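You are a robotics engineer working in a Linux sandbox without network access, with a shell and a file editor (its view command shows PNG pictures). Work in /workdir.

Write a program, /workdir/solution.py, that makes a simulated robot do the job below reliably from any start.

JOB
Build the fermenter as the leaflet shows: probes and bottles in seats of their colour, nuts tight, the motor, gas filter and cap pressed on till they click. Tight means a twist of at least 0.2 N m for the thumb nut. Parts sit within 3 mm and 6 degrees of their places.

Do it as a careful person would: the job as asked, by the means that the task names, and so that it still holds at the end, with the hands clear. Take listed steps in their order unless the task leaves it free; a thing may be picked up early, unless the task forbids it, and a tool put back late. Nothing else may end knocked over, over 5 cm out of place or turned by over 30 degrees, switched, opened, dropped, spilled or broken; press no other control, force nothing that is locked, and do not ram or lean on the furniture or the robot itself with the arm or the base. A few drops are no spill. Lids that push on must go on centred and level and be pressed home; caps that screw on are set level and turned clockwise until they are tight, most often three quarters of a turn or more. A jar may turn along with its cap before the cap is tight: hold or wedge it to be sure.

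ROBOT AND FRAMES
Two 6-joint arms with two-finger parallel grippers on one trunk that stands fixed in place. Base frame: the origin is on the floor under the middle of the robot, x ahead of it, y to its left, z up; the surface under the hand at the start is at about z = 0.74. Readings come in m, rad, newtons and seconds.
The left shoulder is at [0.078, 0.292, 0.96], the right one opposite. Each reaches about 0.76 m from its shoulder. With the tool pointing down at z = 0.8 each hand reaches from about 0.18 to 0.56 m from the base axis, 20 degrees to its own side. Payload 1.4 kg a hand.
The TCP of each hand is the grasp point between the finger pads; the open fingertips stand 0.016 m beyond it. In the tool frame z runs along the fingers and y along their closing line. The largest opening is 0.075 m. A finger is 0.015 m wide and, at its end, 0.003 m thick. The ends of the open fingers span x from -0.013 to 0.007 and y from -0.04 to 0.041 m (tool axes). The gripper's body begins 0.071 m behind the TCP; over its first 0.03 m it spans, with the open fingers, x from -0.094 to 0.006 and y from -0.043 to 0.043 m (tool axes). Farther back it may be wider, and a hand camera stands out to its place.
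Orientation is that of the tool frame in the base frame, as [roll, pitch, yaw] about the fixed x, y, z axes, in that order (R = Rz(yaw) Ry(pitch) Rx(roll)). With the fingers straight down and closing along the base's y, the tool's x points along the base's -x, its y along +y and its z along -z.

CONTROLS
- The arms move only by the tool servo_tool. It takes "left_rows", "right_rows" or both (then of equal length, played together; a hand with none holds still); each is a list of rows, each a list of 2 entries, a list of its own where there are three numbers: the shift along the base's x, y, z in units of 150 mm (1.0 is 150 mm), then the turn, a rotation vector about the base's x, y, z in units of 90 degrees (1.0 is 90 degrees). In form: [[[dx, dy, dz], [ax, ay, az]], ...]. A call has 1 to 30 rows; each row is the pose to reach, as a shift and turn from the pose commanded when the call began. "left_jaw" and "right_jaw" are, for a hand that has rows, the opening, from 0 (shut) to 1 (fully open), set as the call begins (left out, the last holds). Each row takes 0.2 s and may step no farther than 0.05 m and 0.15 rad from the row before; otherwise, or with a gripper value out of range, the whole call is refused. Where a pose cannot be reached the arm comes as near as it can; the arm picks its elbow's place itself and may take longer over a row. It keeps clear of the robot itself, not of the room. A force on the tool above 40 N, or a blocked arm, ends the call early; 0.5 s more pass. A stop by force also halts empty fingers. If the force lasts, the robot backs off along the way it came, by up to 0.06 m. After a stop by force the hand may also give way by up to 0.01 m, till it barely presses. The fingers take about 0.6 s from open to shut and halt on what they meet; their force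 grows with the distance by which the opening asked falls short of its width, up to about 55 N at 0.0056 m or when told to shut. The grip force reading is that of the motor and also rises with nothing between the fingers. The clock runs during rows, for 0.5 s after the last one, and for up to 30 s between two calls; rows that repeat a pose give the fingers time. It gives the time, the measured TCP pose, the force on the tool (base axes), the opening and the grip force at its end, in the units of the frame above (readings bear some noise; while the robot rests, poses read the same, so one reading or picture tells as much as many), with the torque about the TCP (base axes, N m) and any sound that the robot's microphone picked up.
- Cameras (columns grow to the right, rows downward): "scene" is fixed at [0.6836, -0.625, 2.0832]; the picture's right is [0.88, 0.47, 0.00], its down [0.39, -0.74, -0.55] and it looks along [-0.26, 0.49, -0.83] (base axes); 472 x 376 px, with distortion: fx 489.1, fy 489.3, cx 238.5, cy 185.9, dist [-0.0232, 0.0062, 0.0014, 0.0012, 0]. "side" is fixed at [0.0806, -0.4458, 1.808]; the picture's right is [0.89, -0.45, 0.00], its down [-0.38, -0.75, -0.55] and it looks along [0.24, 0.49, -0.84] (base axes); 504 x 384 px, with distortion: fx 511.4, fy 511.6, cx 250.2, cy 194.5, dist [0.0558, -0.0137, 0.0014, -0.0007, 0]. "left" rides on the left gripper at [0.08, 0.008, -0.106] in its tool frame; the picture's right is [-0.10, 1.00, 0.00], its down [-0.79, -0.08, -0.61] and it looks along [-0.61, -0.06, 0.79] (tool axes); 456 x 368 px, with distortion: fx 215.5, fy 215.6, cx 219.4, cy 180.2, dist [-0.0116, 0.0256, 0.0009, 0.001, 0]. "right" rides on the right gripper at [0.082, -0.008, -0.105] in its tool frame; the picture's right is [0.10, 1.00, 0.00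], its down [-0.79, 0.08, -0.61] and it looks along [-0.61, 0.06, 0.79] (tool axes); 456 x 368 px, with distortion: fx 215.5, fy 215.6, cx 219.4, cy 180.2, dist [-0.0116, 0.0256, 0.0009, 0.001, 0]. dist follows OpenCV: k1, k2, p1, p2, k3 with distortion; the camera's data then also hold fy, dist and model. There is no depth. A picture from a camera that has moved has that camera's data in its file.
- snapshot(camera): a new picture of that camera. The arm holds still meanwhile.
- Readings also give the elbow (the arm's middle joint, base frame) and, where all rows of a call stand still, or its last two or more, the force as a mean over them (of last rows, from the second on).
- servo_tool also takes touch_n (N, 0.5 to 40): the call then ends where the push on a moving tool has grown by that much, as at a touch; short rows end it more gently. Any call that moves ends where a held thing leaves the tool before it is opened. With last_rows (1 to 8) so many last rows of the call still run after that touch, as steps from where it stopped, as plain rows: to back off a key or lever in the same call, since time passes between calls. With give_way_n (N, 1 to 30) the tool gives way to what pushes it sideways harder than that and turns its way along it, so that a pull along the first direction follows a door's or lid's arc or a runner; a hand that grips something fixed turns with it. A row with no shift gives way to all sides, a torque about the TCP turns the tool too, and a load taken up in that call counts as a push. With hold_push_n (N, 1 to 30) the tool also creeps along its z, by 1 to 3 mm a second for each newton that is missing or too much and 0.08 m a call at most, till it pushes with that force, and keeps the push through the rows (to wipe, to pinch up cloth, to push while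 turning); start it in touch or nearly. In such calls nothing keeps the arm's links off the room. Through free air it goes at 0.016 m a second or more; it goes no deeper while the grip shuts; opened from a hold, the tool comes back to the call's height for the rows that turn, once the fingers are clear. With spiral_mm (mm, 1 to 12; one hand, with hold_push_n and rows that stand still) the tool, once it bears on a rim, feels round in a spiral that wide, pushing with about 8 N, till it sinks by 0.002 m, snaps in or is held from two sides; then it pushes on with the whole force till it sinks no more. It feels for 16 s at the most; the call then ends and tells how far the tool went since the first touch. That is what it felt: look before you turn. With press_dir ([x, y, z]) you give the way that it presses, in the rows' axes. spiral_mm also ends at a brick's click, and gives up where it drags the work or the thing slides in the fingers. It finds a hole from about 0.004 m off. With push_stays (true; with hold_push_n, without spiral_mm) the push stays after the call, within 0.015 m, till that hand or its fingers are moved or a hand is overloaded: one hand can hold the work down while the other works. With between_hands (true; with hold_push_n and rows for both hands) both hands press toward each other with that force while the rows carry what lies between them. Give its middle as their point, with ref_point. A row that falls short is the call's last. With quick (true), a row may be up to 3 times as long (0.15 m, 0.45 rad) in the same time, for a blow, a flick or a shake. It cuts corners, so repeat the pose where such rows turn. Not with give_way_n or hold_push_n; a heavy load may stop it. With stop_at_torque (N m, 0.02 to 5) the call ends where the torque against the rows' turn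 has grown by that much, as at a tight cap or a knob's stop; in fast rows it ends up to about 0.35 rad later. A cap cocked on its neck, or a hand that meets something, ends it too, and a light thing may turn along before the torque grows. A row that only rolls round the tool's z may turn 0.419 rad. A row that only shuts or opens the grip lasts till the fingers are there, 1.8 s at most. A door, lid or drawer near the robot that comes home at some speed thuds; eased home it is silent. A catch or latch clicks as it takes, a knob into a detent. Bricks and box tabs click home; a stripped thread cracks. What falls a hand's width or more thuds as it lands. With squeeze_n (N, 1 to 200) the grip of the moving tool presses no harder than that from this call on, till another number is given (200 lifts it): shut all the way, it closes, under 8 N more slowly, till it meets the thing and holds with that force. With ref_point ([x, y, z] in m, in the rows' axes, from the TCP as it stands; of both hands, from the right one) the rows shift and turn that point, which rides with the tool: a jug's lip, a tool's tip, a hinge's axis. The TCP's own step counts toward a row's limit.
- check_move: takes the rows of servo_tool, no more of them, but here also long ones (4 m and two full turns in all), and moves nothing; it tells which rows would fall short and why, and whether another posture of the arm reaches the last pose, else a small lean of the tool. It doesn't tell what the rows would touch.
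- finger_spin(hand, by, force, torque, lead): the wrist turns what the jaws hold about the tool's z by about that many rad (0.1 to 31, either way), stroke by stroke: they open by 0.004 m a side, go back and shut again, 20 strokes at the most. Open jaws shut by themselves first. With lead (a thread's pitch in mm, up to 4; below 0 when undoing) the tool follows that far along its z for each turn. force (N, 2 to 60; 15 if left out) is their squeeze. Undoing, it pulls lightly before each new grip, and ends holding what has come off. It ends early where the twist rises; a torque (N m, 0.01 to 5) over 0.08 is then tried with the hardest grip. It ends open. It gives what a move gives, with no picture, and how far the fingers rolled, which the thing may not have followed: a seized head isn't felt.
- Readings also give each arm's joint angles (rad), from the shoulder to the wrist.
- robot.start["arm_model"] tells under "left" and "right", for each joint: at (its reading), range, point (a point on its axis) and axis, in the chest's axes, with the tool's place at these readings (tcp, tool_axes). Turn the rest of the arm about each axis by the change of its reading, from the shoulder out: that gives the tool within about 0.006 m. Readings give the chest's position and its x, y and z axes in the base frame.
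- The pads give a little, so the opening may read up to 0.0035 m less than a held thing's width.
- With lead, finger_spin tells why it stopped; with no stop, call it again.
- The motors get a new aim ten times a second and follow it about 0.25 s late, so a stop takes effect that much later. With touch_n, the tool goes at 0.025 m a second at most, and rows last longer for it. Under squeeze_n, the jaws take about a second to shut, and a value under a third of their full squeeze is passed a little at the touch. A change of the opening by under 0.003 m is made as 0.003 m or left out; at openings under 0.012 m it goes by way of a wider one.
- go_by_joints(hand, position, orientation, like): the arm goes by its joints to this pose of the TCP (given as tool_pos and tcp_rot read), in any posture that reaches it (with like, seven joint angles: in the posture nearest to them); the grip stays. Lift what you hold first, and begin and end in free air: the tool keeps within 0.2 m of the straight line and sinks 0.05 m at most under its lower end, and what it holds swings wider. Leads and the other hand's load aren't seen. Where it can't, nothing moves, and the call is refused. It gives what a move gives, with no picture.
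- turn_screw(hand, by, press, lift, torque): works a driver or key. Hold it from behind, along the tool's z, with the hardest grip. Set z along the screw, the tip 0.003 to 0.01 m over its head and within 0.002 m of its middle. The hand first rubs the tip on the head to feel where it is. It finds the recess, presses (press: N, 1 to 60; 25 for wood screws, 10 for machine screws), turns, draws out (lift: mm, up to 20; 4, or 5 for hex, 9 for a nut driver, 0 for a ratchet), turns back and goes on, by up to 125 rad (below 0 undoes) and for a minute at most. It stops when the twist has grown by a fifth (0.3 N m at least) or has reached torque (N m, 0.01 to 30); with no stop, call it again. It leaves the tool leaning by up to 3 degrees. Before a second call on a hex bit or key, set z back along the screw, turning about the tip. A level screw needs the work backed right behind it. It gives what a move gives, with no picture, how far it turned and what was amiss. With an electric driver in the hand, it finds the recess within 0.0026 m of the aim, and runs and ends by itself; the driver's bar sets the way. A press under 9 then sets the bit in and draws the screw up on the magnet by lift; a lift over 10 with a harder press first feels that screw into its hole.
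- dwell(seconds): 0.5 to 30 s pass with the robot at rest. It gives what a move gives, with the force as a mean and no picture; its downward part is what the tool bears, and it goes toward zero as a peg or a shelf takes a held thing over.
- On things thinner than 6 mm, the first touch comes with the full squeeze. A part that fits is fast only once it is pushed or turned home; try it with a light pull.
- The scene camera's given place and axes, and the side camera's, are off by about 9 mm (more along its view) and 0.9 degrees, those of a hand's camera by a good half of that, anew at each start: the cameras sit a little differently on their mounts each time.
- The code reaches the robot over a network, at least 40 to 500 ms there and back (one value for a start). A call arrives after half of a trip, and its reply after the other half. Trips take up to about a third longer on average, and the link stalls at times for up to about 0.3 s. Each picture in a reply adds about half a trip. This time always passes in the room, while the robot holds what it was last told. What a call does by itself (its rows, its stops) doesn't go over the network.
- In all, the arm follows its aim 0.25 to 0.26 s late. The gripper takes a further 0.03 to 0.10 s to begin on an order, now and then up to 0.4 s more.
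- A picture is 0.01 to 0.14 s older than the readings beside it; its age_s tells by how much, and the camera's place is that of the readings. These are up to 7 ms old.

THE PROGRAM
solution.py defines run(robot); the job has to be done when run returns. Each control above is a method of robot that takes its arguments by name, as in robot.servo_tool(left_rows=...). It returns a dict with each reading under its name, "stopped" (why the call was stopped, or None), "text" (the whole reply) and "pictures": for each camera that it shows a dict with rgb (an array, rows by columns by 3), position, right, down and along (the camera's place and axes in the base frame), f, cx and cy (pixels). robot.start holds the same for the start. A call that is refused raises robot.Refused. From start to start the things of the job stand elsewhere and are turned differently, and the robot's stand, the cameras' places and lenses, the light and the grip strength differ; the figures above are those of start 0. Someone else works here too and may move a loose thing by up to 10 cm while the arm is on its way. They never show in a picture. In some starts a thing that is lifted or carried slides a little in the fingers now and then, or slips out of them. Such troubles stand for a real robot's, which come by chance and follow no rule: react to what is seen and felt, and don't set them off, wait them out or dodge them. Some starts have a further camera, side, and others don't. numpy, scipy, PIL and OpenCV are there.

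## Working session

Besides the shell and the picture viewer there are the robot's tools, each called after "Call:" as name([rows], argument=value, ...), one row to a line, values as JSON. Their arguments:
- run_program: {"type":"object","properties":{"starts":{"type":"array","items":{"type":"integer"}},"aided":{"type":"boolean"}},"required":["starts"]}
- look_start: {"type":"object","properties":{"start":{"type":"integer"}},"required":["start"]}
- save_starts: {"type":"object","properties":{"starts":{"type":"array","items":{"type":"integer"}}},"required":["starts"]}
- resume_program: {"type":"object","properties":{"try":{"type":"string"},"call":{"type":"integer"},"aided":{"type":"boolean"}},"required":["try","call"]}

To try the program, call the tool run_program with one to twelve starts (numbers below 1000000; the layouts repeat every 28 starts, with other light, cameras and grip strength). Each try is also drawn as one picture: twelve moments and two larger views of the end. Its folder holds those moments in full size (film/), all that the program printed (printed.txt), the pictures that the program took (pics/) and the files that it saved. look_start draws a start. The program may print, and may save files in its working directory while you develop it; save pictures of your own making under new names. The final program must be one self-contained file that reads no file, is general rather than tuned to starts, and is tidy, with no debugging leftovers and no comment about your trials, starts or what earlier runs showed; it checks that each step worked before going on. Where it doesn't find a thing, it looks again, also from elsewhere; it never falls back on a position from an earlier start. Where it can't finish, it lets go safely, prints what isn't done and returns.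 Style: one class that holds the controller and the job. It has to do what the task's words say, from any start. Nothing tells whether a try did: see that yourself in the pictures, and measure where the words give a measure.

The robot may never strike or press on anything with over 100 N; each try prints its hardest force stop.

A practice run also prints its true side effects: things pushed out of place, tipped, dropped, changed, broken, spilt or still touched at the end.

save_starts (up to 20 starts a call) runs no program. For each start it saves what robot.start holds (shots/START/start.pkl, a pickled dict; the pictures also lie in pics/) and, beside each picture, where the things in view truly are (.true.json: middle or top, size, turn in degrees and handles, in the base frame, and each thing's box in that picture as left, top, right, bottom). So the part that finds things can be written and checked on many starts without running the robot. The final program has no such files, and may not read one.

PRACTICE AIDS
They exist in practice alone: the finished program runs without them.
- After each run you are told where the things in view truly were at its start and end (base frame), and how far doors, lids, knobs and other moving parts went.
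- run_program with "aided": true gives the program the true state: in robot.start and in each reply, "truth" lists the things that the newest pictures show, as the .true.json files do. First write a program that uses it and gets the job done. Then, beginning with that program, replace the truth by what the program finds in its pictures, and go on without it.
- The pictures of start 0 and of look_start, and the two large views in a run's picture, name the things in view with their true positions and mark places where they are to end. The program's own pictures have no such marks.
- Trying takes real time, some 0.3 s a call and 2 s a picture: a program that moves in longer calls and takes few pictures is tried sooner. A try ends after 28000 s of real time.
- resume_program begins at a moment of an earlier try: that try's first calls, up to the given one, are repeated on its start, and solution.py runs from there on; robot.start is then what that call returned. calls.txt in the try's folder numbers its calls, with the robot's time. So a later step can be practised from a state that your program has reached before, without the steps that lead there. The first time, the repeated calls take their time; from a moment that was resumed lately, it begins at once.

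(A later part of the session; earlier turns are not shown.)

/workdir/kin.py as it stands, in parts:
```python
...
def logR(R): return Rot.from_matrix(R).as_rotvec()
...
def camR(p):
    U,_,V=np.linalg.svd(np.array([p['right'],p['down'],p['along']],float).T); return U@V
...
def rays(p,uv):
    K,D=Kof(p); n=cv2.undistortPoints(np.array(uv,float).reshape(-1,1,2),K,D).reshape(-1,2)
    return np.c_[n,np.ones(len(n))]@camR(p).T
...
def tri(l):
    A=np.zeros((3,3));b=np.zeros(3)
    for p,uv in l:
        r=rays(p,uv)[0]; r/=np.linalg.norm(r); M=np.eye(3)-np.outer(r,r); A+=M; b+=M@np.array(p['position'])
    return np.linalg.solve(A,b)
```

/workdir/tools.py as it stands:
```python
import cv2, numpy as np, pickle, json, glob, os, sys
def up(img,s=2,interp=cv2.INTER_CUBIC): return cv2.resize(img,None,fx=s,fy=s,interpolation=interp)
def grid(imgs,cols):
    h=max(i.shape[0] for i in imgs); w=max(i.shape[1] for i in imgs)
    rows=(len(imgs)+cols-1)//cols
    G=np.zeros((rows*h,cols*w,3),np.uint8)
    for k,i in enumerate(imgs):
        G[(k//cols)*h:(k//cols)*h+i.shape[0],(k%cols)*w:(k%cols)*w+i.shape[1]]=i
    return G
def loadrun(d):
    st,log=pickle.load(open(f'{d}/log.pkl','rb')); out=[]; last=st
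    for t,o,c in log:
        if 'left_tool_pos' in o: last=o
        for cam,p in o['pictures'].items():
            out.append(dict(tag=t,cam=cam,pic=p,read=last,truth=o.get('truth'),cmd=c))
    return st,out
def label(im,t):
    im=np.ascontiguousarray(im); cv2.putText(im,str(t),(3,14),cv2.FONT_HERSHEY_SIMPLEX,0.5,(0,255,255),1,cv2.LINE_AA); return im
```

View /workdir/v/a.png

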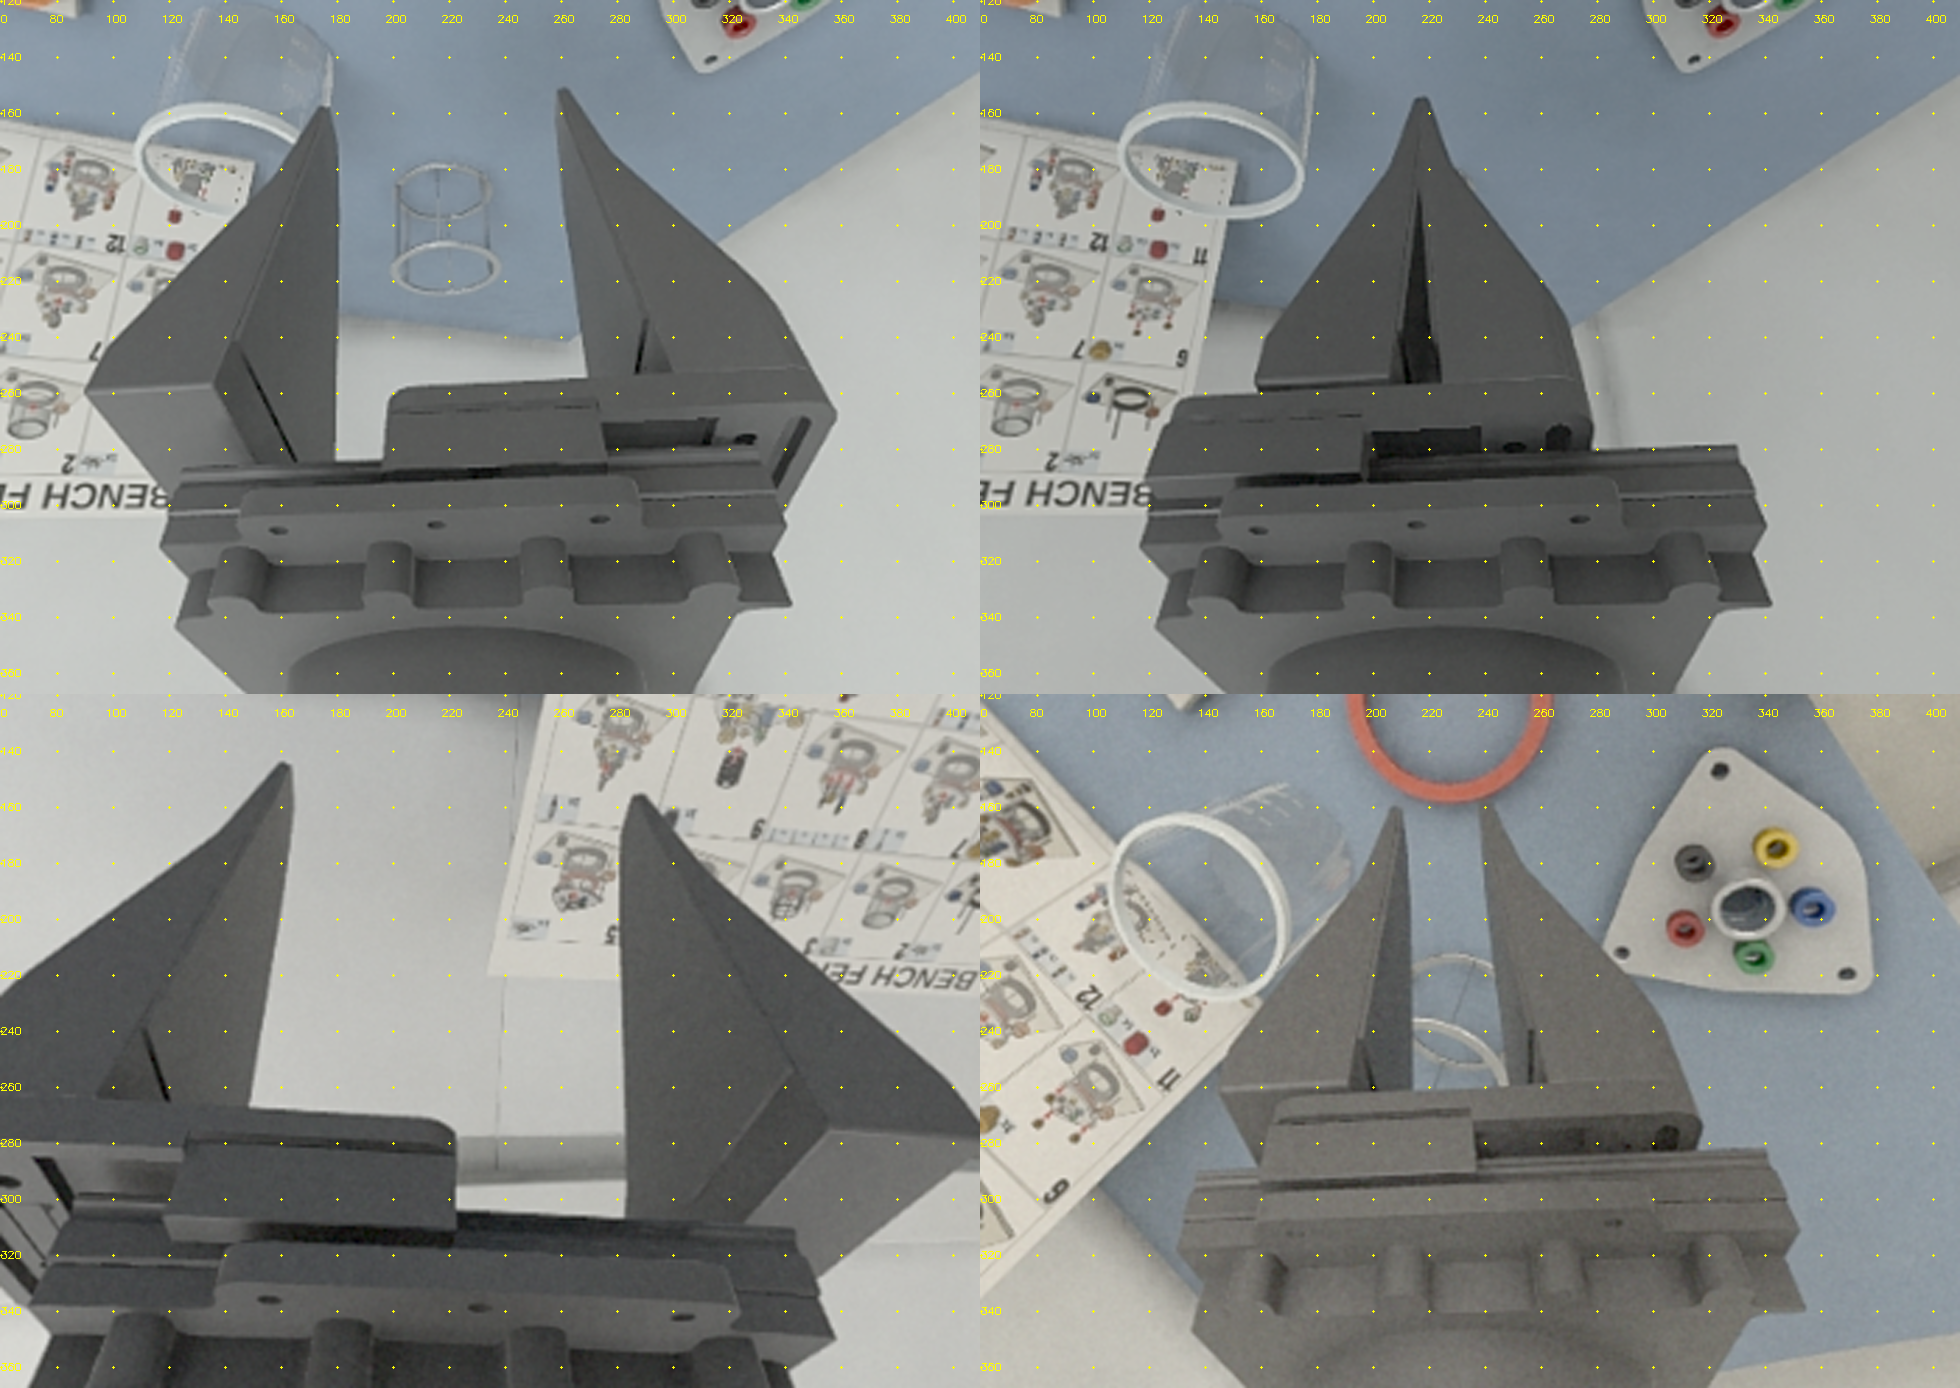

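```bash
cd /workdir && python3 -c "
from kin import *
from tools import *
np.set_printoptions(precision=4,suppress=True)
st,V=loadrun('runs/006_start35')
v=V[21];p=dict(v['pic']);R=Rot.from_euler('xyz',v['read']['left_tcp_rot']).as_matrix();w=v['read']['left_opening'];print(w)
p['position']=(p['position']-v['read']['left_tool_pos'])@R
for k in('right','down','along'):p[k]=p[k]@R
a=dict(p);b=dict(p);a['position']=p['position']+[0,w/2,0];b['position']=p['position']-[0,w/2,0]
for n,u1,u2 in [('tip',(177,158),(259,151.5)),('kink',(180,172),(258,165)),('near',(144,240),(290,230))]: print(n,tri([(a,u1),(b,u2)]))
for n,u1,u2 in [('otip',(262,151.5),(219.5,155)),('okink',(277,174),(228,177)),('o2',(334,226),(268,230)),('o3',(348,252),(274,255)),('o4',(358,267),(278,272)),('rack',(200,259),(130,263))]: print(n,tri([(b,u1),(p,u2)]))
for n,u1,u2 in [('A2',(97,245),(160,243)),('A3',(90,260),(158,257)),('A4',(135,257),(206,255))]: print(n,tri([(a,u1),(p,u2)]))
for c,u in((a,(179,284)),(a,(179.3,254)),(b,(269,254))):
    r=rays(c,u)[0];print(c['position']-r*c['position'][1]/r[1])
for u in ((124,286),(330,279),(117,314),(340,307),(342,334)):
    r=rays(p,u)[0];print(p['position']+r*(np.sign(r[1])*0.043-p['position'][1])/r[1])
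M={h:[] for h in('left','right')}
for s in range(40):
    d=pickle.load(open(f'shots/{s}/start.pkl','rb'))
    for h in M:
        R=Rot.from_euler('xyz',d[h+'_tcp_rot']).as_matrix();q=d['pictures'][h];M[h].append(np.r_[(q['position']-d[h+'_tool_pos'])@R,logR(R.T@camR(q))])
for h in M: print(np.mean(M[h],0),np.std(M[h],0))
L=[]
for v in V:
  if v['cam']=='left':
    R=Rot.from_euler('xyz',v['read']['left_tcp_rot']).as_matrix();q=v['pic'];L.append(np.r_[(q['position']-v['read']['left_tool_pos'])@R,logR(R.T@camR(q))])
print(np.mean(L,0),np.std(L,0))
st,V=loadrun('runs/006_start27');st,W=loadrun('runs/006_start20');st,U=loadrun('runs/006_start35')
def c(v,x,y,r=42): 
    im=np.pad(v['pic']['rgb'][::-1,::-1,::-1],((60,60),(60,60),(0,0)));x+=90;y+=170
    return up((255*(im[y-r-10:y+r+10,x-r:x+r]/255.)**.8).astype(np.uint8),4.7)
cv2.imwrite('v/a.png',grid([c(W[44],122,180),c(U[37],205,170),c(U[43],55,225),c(W[56],350,155),c(W[39],283,190),c(V[35],205,195),c(V[67],117,215),c(V[51],136,170),c(W[60],60,210),c(V[59],243,150),c(W[3],205,200),c(W[37],330,200),c(W[37],245,200),c(V[67],250,165),c(V[33],235,215)],5))
"

```

```text
0.0559
tip [ 0.0039 -0.0007  0.0192]
kink [-0.0077 -0.0012  0.0195]
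near [ 0.0129 -0.     -0.0549]
otip [0.0054 0.0008 0.0161]
okink [ 0.0042  0.0056 -0.0075]
o2 [ 0.0029  0.0217 -0.046 ]
o3 [ 0.0025  0.022  -0.0582]
o4 [ 0.0036  0.0218 -0.0654]
rack [ 0.0051 -0.0348 -0.0597]
A2 [ 0.0051 -0.0247 -0.0507]
A3 [ 0.0061 -0.0235 -0.0582]
A4 [ 0.0074 -0.0042 -0.0592]
[-0.0437  0.     -0.0441]
[-0.0347  0.     -0.03  ]
[-0.0467  0.     -0.0256]
[-0.011  -0.043  -0.0605]
[-0.007   0.043  -0.0637]
[-0.0132 -0.043  -0.0707]
[-0.0086  0.043  -0.0731]
[-0.0166  0.043  -0.0787]
[ 0.0795  0.0078 -0.1068 -0.4964 -0.5477  1.6015] [0.0002 0.0002 0.0002 0.001  0.001  0.0012]
[ 0.0797 -0.0078 -0.1059 -0.5336 -0.484   1.4153] [0.0006 0.0003 0.0004 0.0011 0.0012 0.001 ]
[ 0.0791  0.0079 -0.1068 -0.4962 -0.5475  1.6009] [0.0003 0.0002 0.0002 0.0015 0.001  0.0006]
```

View /workdir/v/a.png

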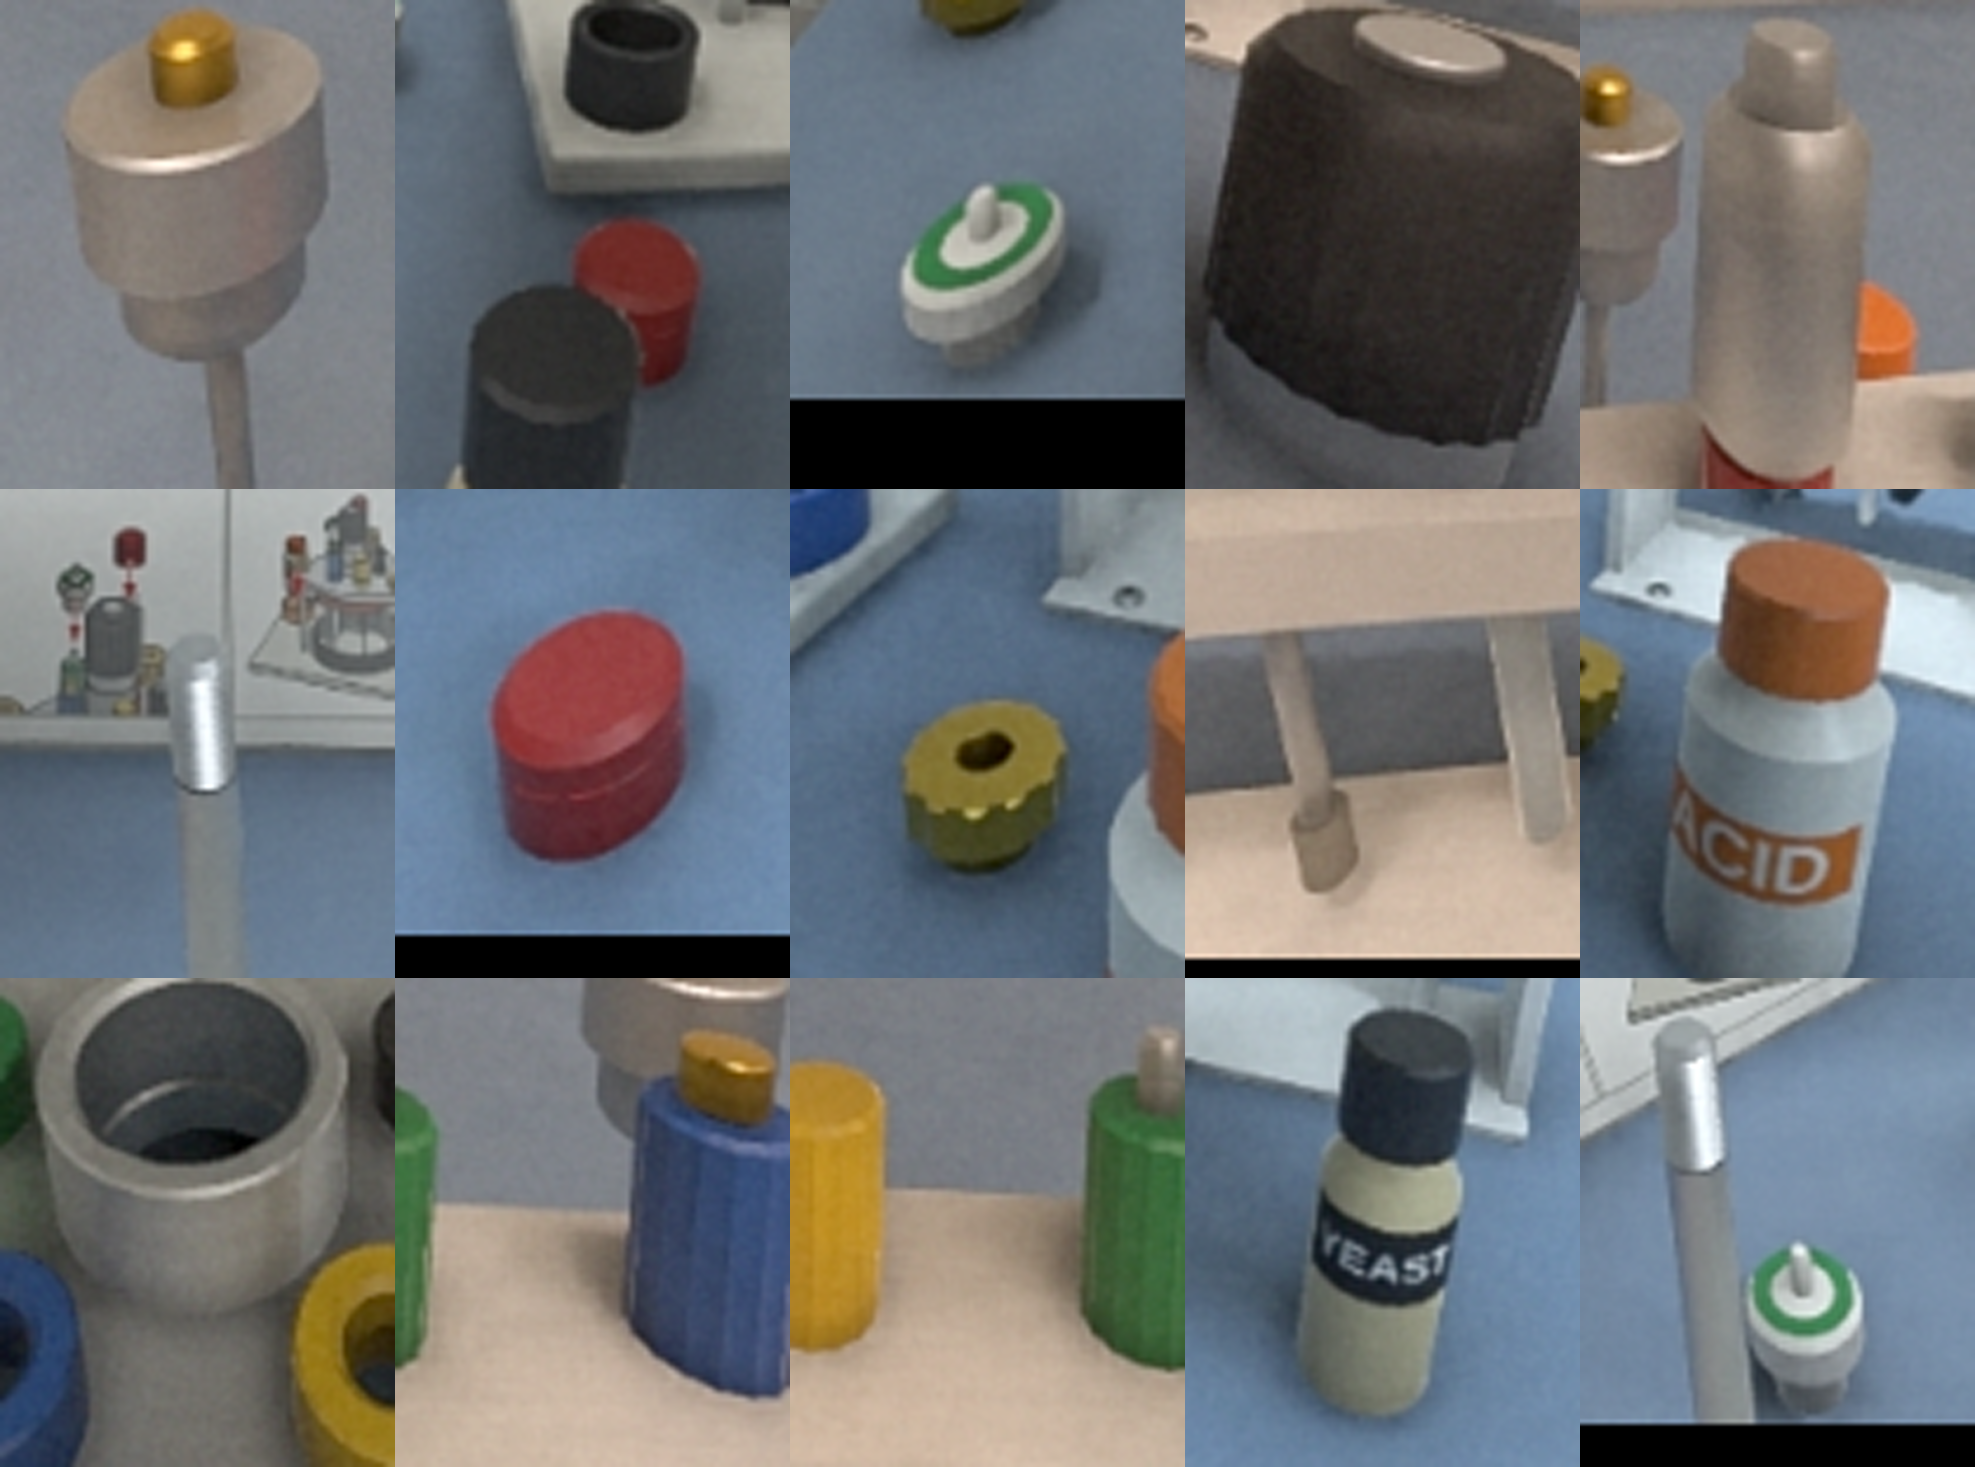

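```bash
cd /workdir && mkdir -p src && cat > src/a_head.py <<'E'
"""Builds the bench fermenter with two soft, imprecise arms.

Every part is known by its shape. The hand cameras fit these shapes to the edges in their
pictures; one Kalman filter turns the fits into the places of the parts, the way a part
sits in the fingers, and the errors of the arms and the cameras.
"""
import itertools
from types import SimpleNamespace as Record

import cv2
import numpy as np
from scipy.spatial import ConvexHull
from scipy.spatial.transform import Rotation

MM = 1e-3
DEG = np.pi / 180
TABLE_Z = 0.74
HANDS = ("left", "right")
UP = np.array([0.0, 0.0, 1.0])
E
cat > src/b_math.py <<'E'


# ---------------------------------------------------------------- poses

def rotation(vector):
    return cv2.Rodrigues(np.asarray(vector, float))[0]


def rotation_vector(matrix):
    return Rotation.from_matrix(matrix).as_rotvec()


def pose(position=(0, 0, 0), turn=(0, 0, 0)):
    """A 4x4 pose from a position and a rotation vector or matrix."""
    result = np.eye(4)
    result[:3, :3] = turn if np.ndim(turn) == 2 else rotation(turn)
    result[:3, 3] = position
    return result


def inverse(frame):
    return pose(-frame[:3, 3] @ frame[:3, :3], frame[:3, :3].T)


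def apply(frame, points):
    return np.asarray(points, float) @ frame[:3, :3].T + frame[:3, 3]


def shifted(frame, shift):
    return pose(frame[:3, 3] + shift, frame[:3, :3])


def turned(frame, turn, about):
    """The frame after a turn (rotation vector, base axes) about a point."""
    matrix = rotation(turn)
    return pose(about - matrix @ about, matrix) @ frame


def twist(frame):
    return np.r_[frame[:3, 3], rotation_vector(frame[:3, :3])]


def length(vectors):
    return np.sqrt(np.square(vectors).sum(-1))


def unit(vectors):
    return vectors / np.maximum(length(vectors), 1e-12)[..., None]


def wrap(angle):
    return (angle + np.pi) % (2 * np.pi) - np.pi


def polar(radius, degrees):
    return radius * np.cos(degrees * DEG), radius * np.sin(degrees * DEG)
E
cat > src/d_vision.py <<'E'


# ---------------------------------------------------------------- shapes and rays

def make_shape(lathes=(), blocks=()):
    """A shape from turned profiles (x, y, [(r, z, paint)]) and convex blocks (corners, paint),
    both in mm, with sample points along its edges."""
    bands, hulls, points, tangents, corners = [], [], [], [], []
    for x, y, profile in lathes:
        centre = np.array([x, y, 0]) * MM
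        for (r0, z0, _), (r1, z1, paint) in zip(profile, profile[1:]):
            bands.append((x * MM, y * MM, r0 * MM, z0 * MM, r1 * MM, z1 * MM, PAINT[paint]))
        for r, z in dict.fromkeys((r, z) for r, z, _ in profile if r > 0):
            count = int(np.sqrt(round(r) + 1) * 9)
            angles = np.arange(count) * 2 * np.pi / count
            ring = np.c_[np.cos(angles), np.sin(angles), 0 * angles] * r * MM
            points.append(centre + ring + UP * z * MM)
            tangents.append(np.cross(UP, ring) * 2 * np.pi / count)
    for vertices, paint in blocks:
        vertices = np.array(vertices, float) * MM
        hull = ConvexHull(vertices)
        hulls.append((np.unique(hull.equations.round(6), axis=0), PAINT[paint]))
        corners.append(vertices)
        creases = sorted(sorted(set(hull.simplices[face]) & set(hull.simplices[other]))
                         for face, others in enumerate(hull.neighbors) for other in others
                         if face < other and hull.equations[face, :3] @ hull.equations[other, :3] < 0.8)
        for a, b in vertices[creases]:
            count = int(length(b - a) / (5.03 * MM)) + 1
            points.append(a + np.outer(np.arange(count) + 0.5, b - a) / count)
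            tangents.append(np.tile((b - a) / count, (count, 1)))
    cloud = np.vstack(points + corners)
    centre = (cloud.min(0) + cloud.max(0)) / 2
    return Record(bands=np.array(bands).reshape(-1, 7), hulls=hulls, points=np.vstack(points),
                  tangents=np.vstack(tangents), centre=centre, reach=length(cloud - centre).max() + MM,
                  low=cloud.min(0) - MM, high=cloud.max(0) + MM, height=cloud[:, 2].max(),
                  radius=length(cloud[:, :2]).max())


def shape_edges(shape, eye):
    """Points and steps along the creases of a shape and its outlines as seen from a point."""
    points, tangents = [shape.points], [shape.tangents]
    for x, y, r0, z0, r1, z1, _ in shape.bands:
        if z1 - z0 < 1.7 * MM:
            continue
        cosine = (r0 + (r1 - r0) * (eye[2] - z0) / (z1 - z0)) / (np.hypot(eye[0] - x, eye[1] - y) + 1e-9)
        if abs(cosine) >= 1:
            continue
        count = int((z1 - z0) / (2.53 * MM)) + 1
        for side in (-1, 1):
            angle = np.arctan2(eye[1] - y, eye[0] - x) + side * np.arccos(cosine)
            c, s = np.cos(angle), np.sin(angle)
            step = np.array([(r1 - r0) * c, (r1 - r0) * s, z1 - z0]) / count
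            points.append((x + r0 * c, y + r0 * s, z0) + (np.arange(count)[:, None] + 0.5) * step)
            tangents.append(np.broadcast_to(step, (count, 3)))
    return np.vstack(points), np.vstack(tangents)


def cast_shape(shape, eye, rays):
    """Depth, paint and surface normal where rays first meet a shape (all in its frame)."""
    count = len(rays)
    depth, paint, normal = np.full(count, np.inf), np.zeros(count, int), np.zeros((count, 3))
    rows = np.arange(count)
    if len(shape.bands):
        x, y, r0, z0, r1, z1, paints = shape.bands.T
        ex, ey = eye[0] - x, eye[1] - y
        dx, dy, dz = rays[:, :1], rays[:, 1:2], rays[:, 2:]
        flat = z0 == z1
        slope = (r1 - r0) / np.where(flat, 1, z1 - z0)
        r_eye = r0 + slope * (eye[2] - z0)
        dd, de, ee = dx * dx + dy * dy, dx * ex + dy * ey, ex * ex + ey * ey
        a, b = dd - (slope * dz) ** 2, de - r_eye * slope * dz
        t = (-b - np.sign(z1 - z0) * np.sqrt(b * b - a * (ee - r_eye ** 2))) / a
        t = np.where(flat, (z0 - eye[2]) / dz, t)
        z, rr = eye[2] + t * dz, (dd * t + 2 * de) * t + ee
        within = np.where(flat, (rr - r0 * r0) * (rr - r1 * r1), (z - z0) * (z - z1)) <= 0
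        t = np.where(within & (t > 0), t, np.inf)
        k = t.argmin(1)
        depth, paint = t[rows, k], paints[k].astype(int)
        outward = unit(np.c_[ex[k], ey[k]] + np.minimum(depth, 9)[:, None] * rays[:, :2])
        normal = unit(np.c_[outward * (z1 - z0)[k, None], (r0 - r1)[k]])
    for planes, hull_paint in shape.hulls:
        rate = rays @ planes[:, :3].T
        t = -(planes[:, :3] @ eye + planes[:, 3]) / rate
        entry = np.where(rate < 0, t, -np.inf)
        k = entry.argmax(1)
        near = entry[rows, k]
        hit = (near > 0) & (near < np.where(rate >= 0, t, np.inf).min(1)) & (near < depth)
        depth[hit], paint[hit], normal[hit] = near[hit], hull_paint, planes[k[hit], :3]
    return depth, paint, normal


def cast(scene, camera, rays):
    """Depth, paint, normal and owner of what rays (camera axes, z = 1) meet in a scene, which
    is a list of (shape, pose)."""
    eye, rays = camera[:3, 3], rays @ camera[:3, :3].T
    with np.errstate(all="ignore"):
        depth = (TABLE_Z - eye[2]) / rays[:, 2]
        spot = eye[:2] + depth[:, None] * rays[:, :2]
        on_table = (depth > 0) & (abs(spot - (0.5, 0.1)) < (0.36, 0.8)).all(1)
        depth = np.where(on_table, depth, 9.0)
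        paint = np.where(on_table, PAINT["table"], PAINT["unknown"])
        normal, owner = np.tile(UP, (len(rays), 1)), np.full(len(rays), -1)
        for index, (shape, frame) in enumerate(scene):
            local_eye, local = (eye - frame[:3, 3]) @ frame[:3, :3], rays @ frame[:3, :3]
            t0, t1 = (shape.low - local_eye) / local, (shape.high - local_eye) / local
            near = np.flatnonzero(np.minimum(t0, t1).max(1).clip(0) < np.maximum(t0, t1).min(1))
            if len(near):
                t, p, n = cast_shape(shape, local_eye, local[near])
                first = t < depth[near] + np.where(owner[near] < 0, 0.02, 0)
                near = near[first]
                depth[near], paint[near], owner[near] = t[first], p[first], index
                normal[near] = n[first] @ frame[:3, :3].T
    return depth, paint, normal, owner


# ---------------------------------------------------------------- pictures

def project(view, points):
    return points[..., :2] / np.maximum(points[..., 2:], 1e-3) * view.focal + view.centre


def pixel_rays(view, pixels):
    return np.c_[(pixels - view.centre) / view.focal, np.ones(len(pixels))]


def in_picture(view, pixels, margin=0):
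    return ((pixels >= margin) & (pixels <= view.size - 1 - margin)).all(-1)


def sample(image, pixels):
    """Image values at a two-dimensional array of pixel places."""
    return cv2.remap(image, pixels.astype(np.float32), None, cv2.INTER_LINEAR, borderMode=cv2.BORDER_REPLICATE)


def make_view(picture):
    """An undistorted picture with its colours as (log brightness, red, blue) against the table's."""
    focal = np.array([picture["f"], picture.get("fy", picture["f"])])
    centre = np.array([picture["cx"], picture["cy"]])
    matrix = np.array([[focal[0], 0, centre[0]], [0, focal[1], centre[1]], [0, 0, 1]])
    rgb = np.asarray(picture["rgb"], np.float32)
    size = rgb.shape[1::-1]
    maps = cv2.initUndistortRectifyMap(matrix, np.array(picture.get("dist", np.zeros(5)), float), None, matrix,
                                       size, cv2.CV_32FC1)
    rgb = cv2.GaussianBlur(cv2.remap(rgb, *maps, cv2.INTER_CUBIC, borderMode=cv2.BORDER_REPLICATE), (0, 0), 0.55)
    axes = Rotation.from_matrix(np.array([picture[k] for k in ("right", "down", "along")]).T).as_matrix()
    view = Record(focal=focal, centre=centre, size=np.array(size), camera=pose(picture["position"], axes))
    pixels = np.mgrid[2:size[0]:4, 2:size[1]:4].reshape(2, -1).T
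    logs = np.log(rgb[pixels[:, 1], pixels[:, 0]].clip(0) + 4)
    blueness = logs[:, 2] - logs[:, 0]
    usable = (abs(logs[:, 1] - logs[:, 0] - 0.53 * blueness) < 0.12) & (logs[:, 1] > 3.5) & (blueness < 0.85)
    usable &= (pixel_rays(view, pixels) @ axes[2] < 0) | (usable.sum() < 50)
    if usable.sum() > 20:
        logs = logs[usable & (abs(blueness - np.percentile(blueness[usable], 93) + 0.04) < 0.08)]
    view.table = np.exp(np.median(logs, 0)) - 4
    view.rgb = (rgb * TABLE_RGB / view.table).clip(0).astype(np.float32)
    red, green, blue = cv2.split(view.rgb)
    grey = (red + green + blue) / 3 + 0.04
    view.colour = cv2.merge([np.log(grey), (red - green) / grey, (blue - (red + green) / 2) / grey])
    return view


def expected_colour(paint, normal):
    mean = PAINT_MEAN[paint]
    mean[:, 0] += 0.3 * (normal[:, 2] - 1)
    return mean, PAINT_SPREAD[paint]


def likeness(colour, mean, spread):
    return 1 / (1 + np.square(np.square((colour - mean) / spread).sum(-1) / 9))


def visible_edges(view, camera, scene, wanted):
    """The edge samples of some of a scene's members that a camera can see, with the colours
    expected on their two sides."""
    parts = []
    for index in wanted:
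        shape, frame = scene[index]
        seen_from = inverse(camera) @ frame
        points, steps = shape_edges(shape, inverse(seen_from)[:3, 3])
        parts.append((np.full(len(points), index), np.arange(len(points)), points, apply(seen_from, points),
                      steps @ seen_from[:3, :3].T))
    owner, number, points, seen, steps = map(np.concatenate, zip(*parts))
    pixels = project(view, seen)
    keep = np.flatnonzero(in_picture(view, pixels, 5) & (seen[:, 2] > 0.03))
    keep = keep[cast(scene, camera, pixel_rays(view, pixels[keep]))[0] > seen[keep, 2] - 0.7 * MM]
    along = (project(view, seen[keep] + 0.01 * steps[keep]) - pixels[keep]) * 100
    across = unit(along[:, ::-1] * (1, -1))
    sides = np.vstack([pixels[keep] - 0.8 * across, pixels[keep] + 0.8 * across])
    (d0, d1), (p0, p1), (n0, n1), (o0, o1) = (np.split(v, 2) for v in cast(scene, camera, pixel_rays(view, sides)))
    good = (p0 != p1) | (abs(n0[:, 2] - n1[:, 2]) > 0.6)
    good &= (np.minimum(d0, d1) > seen[keep, 2] - 12 * MM) & ((o0 == owner[keep]) | (o1 == owner[keep]))
    keep = keep[good]
    return Record(owner=owner[keep], number=number[keep], points=points[keep], pixels=pixels[keep],
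                  across=across[good], weight=np.minimum(length(along[good]) / 4, 1),
                  paints=(p0[good], p1[good]),
                  sides=(expected_colour(p0[good], n0[good]), expected_colour(p1[good], n1[good])))


def find_edges(view, edges, reach):
    """Adds to each edge sample the offsets and merits of the three likeliest edges near it."""
    offsets = np.arange(-reach - 2, reach + 2.1, 0.5)
    spots = edges.pixels[:, None] + offsets[:, None] * edges.across[:, None]
    aside = edges.across[:, None, ::-1] * (0.7, -0.7)
    rgb = sample(view.rgb, spots + aside) + sample(view.rgb, spots - aside)
    colour = sample(view.colour, spots)
    rise = rgb[:, 2:] - rgb[:, :-2]
    slope = np.sqrt(np.square(rise @ (0.3, 0.59, 0.11)) + 0.15 * np.square(rise).sum(-1))
    slope = slope[:, :-2] + 2 * slope[:, 1:-1] + slope[:, 2:]
    before, here, after = slope[:, 1:-3], slope[:, 2:-2], slope[:, 3:-1]
    peak = (here > before) & (here >= after)
    place = offsets[4:-4] + 0.25 * (after - before) / np.maximum(2 * here - before - after, 1e-9)
    (mean0, spread0), (mean1, spread1) = [(m[:, None], s[:, None]) for m, s in edges.sides]
    step = mean1 - mean0
    axis = step / (spread0 ** 2 + spread1 ** 2)
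    contrast = ((colour[:, 7:-1] - colour[:, 1:-7]) * axis).sum(-1) / ((step * axis).sum(-1) + 1e-6)
    match = (0.15 + likeness(colour[:, :-8], mean0, spread0)) * (0.15 + likeness(colour[:, 8:], mean1, spread1))
    sharp = here / (rgb[:, 4:-4].mean(-1) + 0.3)
    merit = peak * np.clip(contrast * 2, 0, 1) * np.minimum(match, 1) * np.clip((sharp - 0.04) / 0.12, 0, 1)
    best = np.argsort(-merit * np.exp(-0.5 * (offsets[4:-4] / reach) ** 2), 1)[:, :3]
    edges.offsets = np.take_along_axis(np.where(peak, place, 0), best, 1)
    edges.merits = np.take_along_axis(merit, best, 1)


def edge_errors(view, edges, seen, tolerance):
    """How far (pixels) each sample, now at `seen` in the camera's frame, lies from its edge, how
    sure that is, and the change of its pixel place with a shift in space."""
    moved = ((project(view, seen) - edges.pixels) * edges.across).sum(1)
    gaps = edges.offsets - moved[:, None]
    chances = edges.merits * np.exp(-0.5 * (gaps / tolerance) ** 2)
    best = chances.argmax(1)
    rows = np.arange(len(best))
    scaled = edges.across * view.focal / seen[:, 2:]
    gradient = np.c_[scaled, -(scaled * seen[:, :2]).sum(1) / seen[:, 2]]
    return gaps[rows, best], chances[rows, best], gradient
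E
cat > geo.py <<'E'
import json,os
exec(open('src/a_head.py').read());exec(open('src/b_math.py').read())
TABLE_RGB=np.array([0.33,0.42,0.53],np.float32)
def _f(rgb):
    c=np.array(rgb)/[88,110,135]*TABLE_RGB; g=c.mean()+.04; return [np.log(g),(c[0]-c[1])/g,(c[2]-(c[0]+c[1])/2)/g]
COL={'unknown':((150,150,150),(.7,.2,.3)),'table':((88,110,135),(.3,.05,.08)),'white':((185,185,180),(.25,.05,.08)),'black':((48,48,48),(.35,.07,.1)),'finger':((50,50,50),(.35,.07,.1)),
'red':((160,48,42),(.35,.2,.2)),'orange':((200,95,38),(.3,.15,.2)),'blue':((42,75,150),(.35,.12,.18)),'green':((45,120,60),(.35,.15,.2)),'yellow':((195,150,32),(.3,.12,.18)),'gold':((140,100,20),(.5,.15,.2)),
'steel':((150,150,150),(.4,.07,.14)),'beige':((170,148,100),(.3,.08,.12)),'rim':((185,192,192),(.25,.06,.1)),'hole':((45,48,52),(.5,.15,.25))}
PAINT={k:i for i,k in enumerate(COL)}
PAINT_MEAN=np.array([_f(c) for c,s in COL.values()]);PAINT_SPREAD=np.array([s for c,s in COL.values()])
exec(open('src/d_vision.py').read())
PAR=json.load(open('par.json')) if os.path.exists('par.json') else {}
DEF={}
def box(x0,x1,y0,y1,z0,z1): return list(itertools.product((x0,x1),(y0,y1),(z0,z1)))
def tube(x,y,ri,ro,z0,z1,p): return (x,y,[(ri,z0,p),(ro,z0,p),(ro,z1,p),(ri,z1,p),(ri,z0,p)])
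def stack(*levels,x=0,y=0,z=0):
    pr=[(0,z,levels[0][-1])]
    for i,(r,top,p) in enumerate(levels):
        r0,r1=r if isinstance(r,tuple) else (r,r)
        if r0!=pr[-1][0]: pr.append((r0,z,p if r0>pr[-1][0] else pr[-1][2]))
        pr.append((r1,top,p)); z=top
    return (x,y,pr+[(0,z,p)])
def build(n):
    g='bottle' if n in('acid','alkali') else n
    def P(k,d): DEF[g+'.'+k]=d; return PAR.get(g+'.'+k,d)
    if n=='base':
        t=P('t',10)
        return make_shape([tube(0,0,P('ri',59),P('ro',66),t,P('h',34),'black'),tube(P('ox',60),P('oy',110),P('si',19.5),P('so',23.5),t,P('sh',26),'orange'),tube(P('bx',60),P('by',-110),P('si',19.5),P('so',23.5),t,P('sh',26),'blue'),tube(P('vx',-62),P('vy',-110),P('vi',12.3),P('vo',16.3),t,P('vh',26),'black')]+
          [stack((P('pr',4),P('ph',145),'steel'),x=x,y=y,z=t) for x,y in((P('p0',78),0),(P('p1x',-27),P('p1y',73)),(P('p2x',-27),P('p2y',-73)))],[(box(P('x0',-90),P('x1',90),P('y0',-135),P('y1',135),0,t),'white')])
    if n=='rack':
        w=P('w',25);a=P('a',-205);b=P('b',72);h=P('h',120);u=P('u',100);e=P('e',8);f=P('f',3)
        return make_shape([(0,45,[(P('hr',14),h+.05,'steel'),(0,h+.05,'steel')])],[(box(-w,w,a,b,u,h),'white'),(box(-w,w,a,a+e,f,u),'white'),(box(-w,w,b-e,b,f,u),'white'),(box(-P('fw',40),P('fw',40),P('fa',-205),P('fb',72),0,f),'white')])
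    if n=='vessel': return make_shape([tube(0,0,P('ri',53),P('ro',58),P('z',101),105,'rim')])
    if n=='cage': return make_shape([tube(0,0,P('ri',43),P('ro',51),0,P('t',3),'steel'),tube(0,0,P('ri',43),P('ro',51),88-P('t',3),88,'steel')])
    if n=='ring': return make_shape([(0,0,[(r,z,'red') for r,z in((P('rs',59),0),(P('ro',63),0),(P('ro',63),16),(P('ri',52),16),(P('ri',52),P('lip',10)),(P('rs',59),P('lip',10)),(P('rs',59),0))])])
    if n=='head':
        t=P('t',8);R=P('R',40); holes=((P('p0',78),0),(P('p1x',-27),P('p1y',73)),(P('p2x',-27),P('p2y',-73)))
        pts=[polar(P('disc',64),a) for a in range(0,360,10)]+[np.add(h,polar(P('ear',13),a)) for h in holes for a in range(0,360,20)]
        return make_shape([tube(0,0,P('bi',14),P('bo',18),t,30,'steel')]+[tube(*polar(R,a),P('pi',6),P('po',10),t,P('ph',18),c) for c,a in(('red',0),('green',P('a1',72)),('blue',P('a2',144)),('yellow',P('a3',-144)),('black',P('a4',-72)))]+
           [(x,y,[(P('hr',5.4),t+.05,'hole'),(0,t+.05,'hole')]) for x,y in holes],[([(x,y,z) for x,y in pts for z in(0,t)],'steel')])
    if n=='nut': return make_shape([(0,0,[(r,z,'gold') for r,z in((P('ri',5),0),(P('rn',9),0),(P('rn',9),P('z',7)),(P('r',13.4),P('z',7)),(P('r',13.4),19),(P('ri',5),19),(P('ri',5),0))])])
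    if n=='stirrer': return make_shape([stack((P('ri',12),P('zi',10),'steel'),(P('rs',3.6),P('z1',96),'steel'),(P('rp',12.4),P('z2',112),'steel'),(P('r',18),P('z3',134),'steel'),(P('rg',5),144,'gold'))])
    if n=='yellow': return make_shape([stack((P('rs',3),P('z',90),'steel'),(P('r',8.8),120,'yellow'))])
    if n=='blue': return make_shape([stack((P('rs',4.6),P('z',100),'rim'),(P('r',8.8),P('z2',132),'blue'),(P('rg',4.6),140,'gold'))])
    if n=='black': return make_shape([stack((P('rs',3),P('z',108),'steel'),(P('r',8.8),P('z2',130),'black'),(P('rg',3),142,'steel'))])
    if n=='green': return make_shape([stack((P('rt',4.6),P('zt',14),'steel'),(P('rs',3),P('z',106),'steel'),(P('r',8.8),P('z2',134),'green'),(P('rg',3),146,'steel'))])
    if n=='condenser': return make_shape([stack((4.6,P('z',24),'steel'),(P('rr',9),P('z1',40),'red'),(P('r',11),P('z2',84),'steel'),((P('r',11),P('rt',8)),P('z3',88),'steel'),(P('rg',6),100,'steel'))])
    if n=='motor': return make_shape([stack((P('rc',18),P('z',12),'steel'),(P('r',19.8),P('z1',50),'black'),((P('r',19.8),P('rt',15)),P('z2',56),'black'),(P('rg',8),57,'white'))])
    if n=='cap': return make_shape([stack((P('r',11),P('z',16),'red'),((P('r',11),P('rt',9.4)),P('h',18),'red'))])
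    if n=='filter': return make_shape([(0,0,[(0,0,'white'),(P('rs',8),0,'white'),(P('rs',8),P('z',16),'white'),(P('r',13),P('z',16),'white'),(P('r',13),P('z1',25),'white'),(P('g1',11),P('z1',25),'white'),(P('g0',7),P('z1',25),'green'),(P('rn',2),P('z1',25),'white'),(P('rn',2),35,'white'),(0,35,'white')])])
    if g=='bottle': return make_shape([stack((P('r',18),P('z',54),'white'),((P('r',18),P('rn',11)),P('z1',61),'white'),(P('rc',13),76,'orange' if n=='acid' else 'blue'))])
    if n=='vial': return make_shape([stack((P('r',11),P('z',46),'beige'),((P('r',11),P('rn',8)),P('z1',50),'beige'),(P('rc',9),64,'black'))])
NAMES={'culture vessel':'vessel','baffle cage':'cage','sealing ring':'ring','fermenter head':'head','stirrer':'stirrer','blue acidity probe':'blue','yellow temperature probe':'yellow','black sampling tube':'black','green gas tube':'green','red condenser':'condenser','acid bottle':'acid','alkali bottle':'alkali','inoculum vial':'vial','thumb nut':'nut','stirrer motor':'motor','gas filter':'filter'}
def finger(side):
    def P(k,d): DEF['finger.'+k]=d; return PAR.get('finger.'+k,d)
    tip=[(6,0,P('t0',14)),(6,P('ty',2.5),P('t0',14)),(P('t1',2),0,16),(P('t1',2),2,16)]
    mid=[(6,0,P('m0',-8)),(6,P('my',6),P('m0',-8)),(P('m1',-10),0,P('m2',13)),(P('m1',-10),2.5,P('m2',13))]
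    root=[(6,0,P('r0',-50)),(6,P('ry',23),P('r0',-50)),(P('r1',-70),0,-60),(P('r1',-70),22,-60),(6,0,-60),(6,P('ry2',23),-60)]
    return make_shape(blocks=[(np.multiply(b,(1,side,1)),'finger') for b in (tip+mid,mid+root)])
BODY=make_shape(blocks=[(box(-94,6,-46,46,-100,-59),'finger')])
def overlay(view,E,ch=None,s=3,flip=True):
    im=cv2.resize((np.clip(view.rgb[...,::-1]*1.15,0,1)*255).astype(np.uint8),None,fx=s,fy=s,interpolation=cv2.INTER_CUBIC)
    for i,p in enumerate(E.pixels):
        c=(0,255,255) if ch is None else (0,255,0) if ch[i]>.25 else (255,0,255)
        cv2.circle(im,tuple(((p+.5)*s*16-8).astype(int)),14,c,-1,cv2.LINE_AA,4)
    return np.ascontiguousarray(im[::-1,::-1]) if flip else im
E
cat > fitfinger.py <<'E'
from geo import *
from tools import *
import geo,time
np.set_printoptions(precision=2,suppress=True,linewidth=150)
def toolpose(r,h): return pose(r[h+'_tool_pos'],Rotation.from_euler('xyz',r[h+'_tcp_rot']).as_matrix())
G=[]
for s in range(40):
    d=pickle.load(open(f'shots/{s}/start.pkl','rb'))
    for h in HANDS:
        v=make_view(d['pictures'][h]); G.append(Record(s=s,h=h,views=[(v,d[h+'_opening'])],M0=inverse(toolpose(d,h))@v.camera))
for s in (27,20,35):
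    st,V=loadrun(f'runs/006_start{s}')
    for g in G:
        if g.s==s: g.views+=[(make_view(v['pic']),v['read'][g.h+'_opening']) for i,v in enumerate(V) if v['cam']==g.h and (v['tag']=='jaw' or i%6==0)]
for g in G: g.M=g.M0.copy()
for it,(reach,tols) in enumerate([(22,(15,10,7,5)),(8,(5,3,2,1.5)),(4,(2,1.5,1)),(3,(1.5,1)),(3,(1,.8)),(3,(.8,.7)),(3,(.7,.7))]):
    F=[finger(-1),finger(1)]; keys=[k for k in DEF if k.startswith('finger')]; dF=[]
    for k in keys:
        v0=PAR.get(k,DEF[k]);PAR[k]=v0+1e-3; f2=[finger(-1),finger(1)];PAR[k]=v0
        dF.append([(a.points-b.points)/1e-3 for a,b in zip(f2,F)])
    dF=np.array(dF);HH=np.eye(len(keys))/4.;bb=np.array([(DEF[k]-PAR[k])/4. for k in keys])
    for g in G:
        Es=[]
        for v,w in g.views:
            sc=[(F[0],pose((0,-w/2,0))),(F[1],pose((0,w/2,0))),(BODY,pose())]
            W=pose((0,0,3)); E=visible_edges(v,W@g.M,[(a,W@b) for a,b in sc],[0,1]); find_edges(v,E,reach)
            E.weight=E.weight*(E.paints[0]!=E.paints[1])*(E.points[:,2]>-0.044)
            E.X=E.points+np.outer(E.owner-.5,[0,w,0]);Es.append((v,E))
        for tol in tols:
            Js=[];rs=[];ws=[];Ks=[]
            for v,E in Es:
                Y=apply(inverse(g.M),E.X); r,c,gr=edge_errors(v,E,Y,tol); E.c=c*(E.weight>0)
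                Js.append(np.c_[-gr,-np.cross(Y,gr)]);rs.append(r);ws.append(c*E.weight/max(.6,tol/2)**2);Ks.append(np.einsum('knj,nj->nk',dF[:,E.owner,E.number],gr@g.M[:3,:3].T))
            J,r,w,K=map(np.concatenate,(Js,rs,ws,Ks)); L=np.diag(1/np.array([.003,.003,.005,.006,.006,.006])**2)
            H=J.T@(J*w[:,None])+L;b=J.T@(w*r)-L@twist(inverse(g.M0)@g.M);d=np.linalg.solve(H,b);g.M=g.M@pose(d[:3],d[3:])
        C=K.T@(J*w[:,None]);HH+=K.T@(K*w[:,None])-C@np.linalg.solve(H,C.T);bb+=K.T@(w*r)-C@d;g.rms=np.sqrt((w*r*r).sum()/w.sum());g.Es=Es;g.q=Es[0][1].c.sum();g.cov=np.linalg.inv(H)
    if it>0:
        for k,x in zip(keys,np.linalg.solve(HH,bb)): PAR[k]+=x
    print(it,np.mean([g.rms for g in G]),np.percentile([g.q for g in G],[0,5,50]))
print({k[7:]:round(PAR[k],2) for k in keys})
for h in HANDS:
    T=np.array([twist(inverse(g.M0)@g.M) for g in G if g.h==h])*1000;print(h,T.mean(0),T.std(0))
print(np.sqrt(np.diag(G[0].cov))*1000)
json.dump(PAR,open('par.json','w'));pickle.dump({(g.s,g.h):(g.M0,g.M) for g in G},open('mounts.pkl','wb'))
G.sort(key=lambda g:g.q)
cv2.imwrite('v/a.png',grid([overlay(*g.Es[0],g.Es[0][1].c,4)[330:960,380:1380] for g in (G[0],G[1],G[40],G[-1])],2))
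E
time python3 fitfinger.py
```

```text
0 0.9062689163062709 [40.37 43.23 50.43]
1 0.6468533699782917 [41.45 42.82 48.37]
2 0.2703841304793734 [41.58 44.98 51.44]
3 0.2456069748084678 [40.32 43.5  49.78]
4 0.22447410959499425 [40.25 45.56 51.98]
5 0.21910685528017773 [39.92 43.59 49.89]
6 0.21663557298405625 [38.91 43.81 50.04]
{'t0': np.float64(14.73), 'ty': np.float64(2.54), 't1': np.float64(-3.28), 'm0': np.float64(-12.03), 'my': np.float64(7.32), 'm1': np.float64(-11.22), 'm2': np.float64(9.94), 'r0': np.float64(-50.58), 'ry': np.float64(23.38), 'r1': np.float64(-58.83), 'ry2': np.float64(23.0)}
left [-0.4  -0.05  2.09  0.67 -0.51  1.13] [3.   2.94 5.47 3.9  2.38 5.22]
right [-0.02  1.04  2.23  0.42  2.35  0.09] [2.35 3.79 7.09 4.58 2.35 5.32]
[0.75 0.46 0.33 3.68 4.77 2.48]
real	0m8.226s
user	0m6.376s
sys	0m0.993s
```

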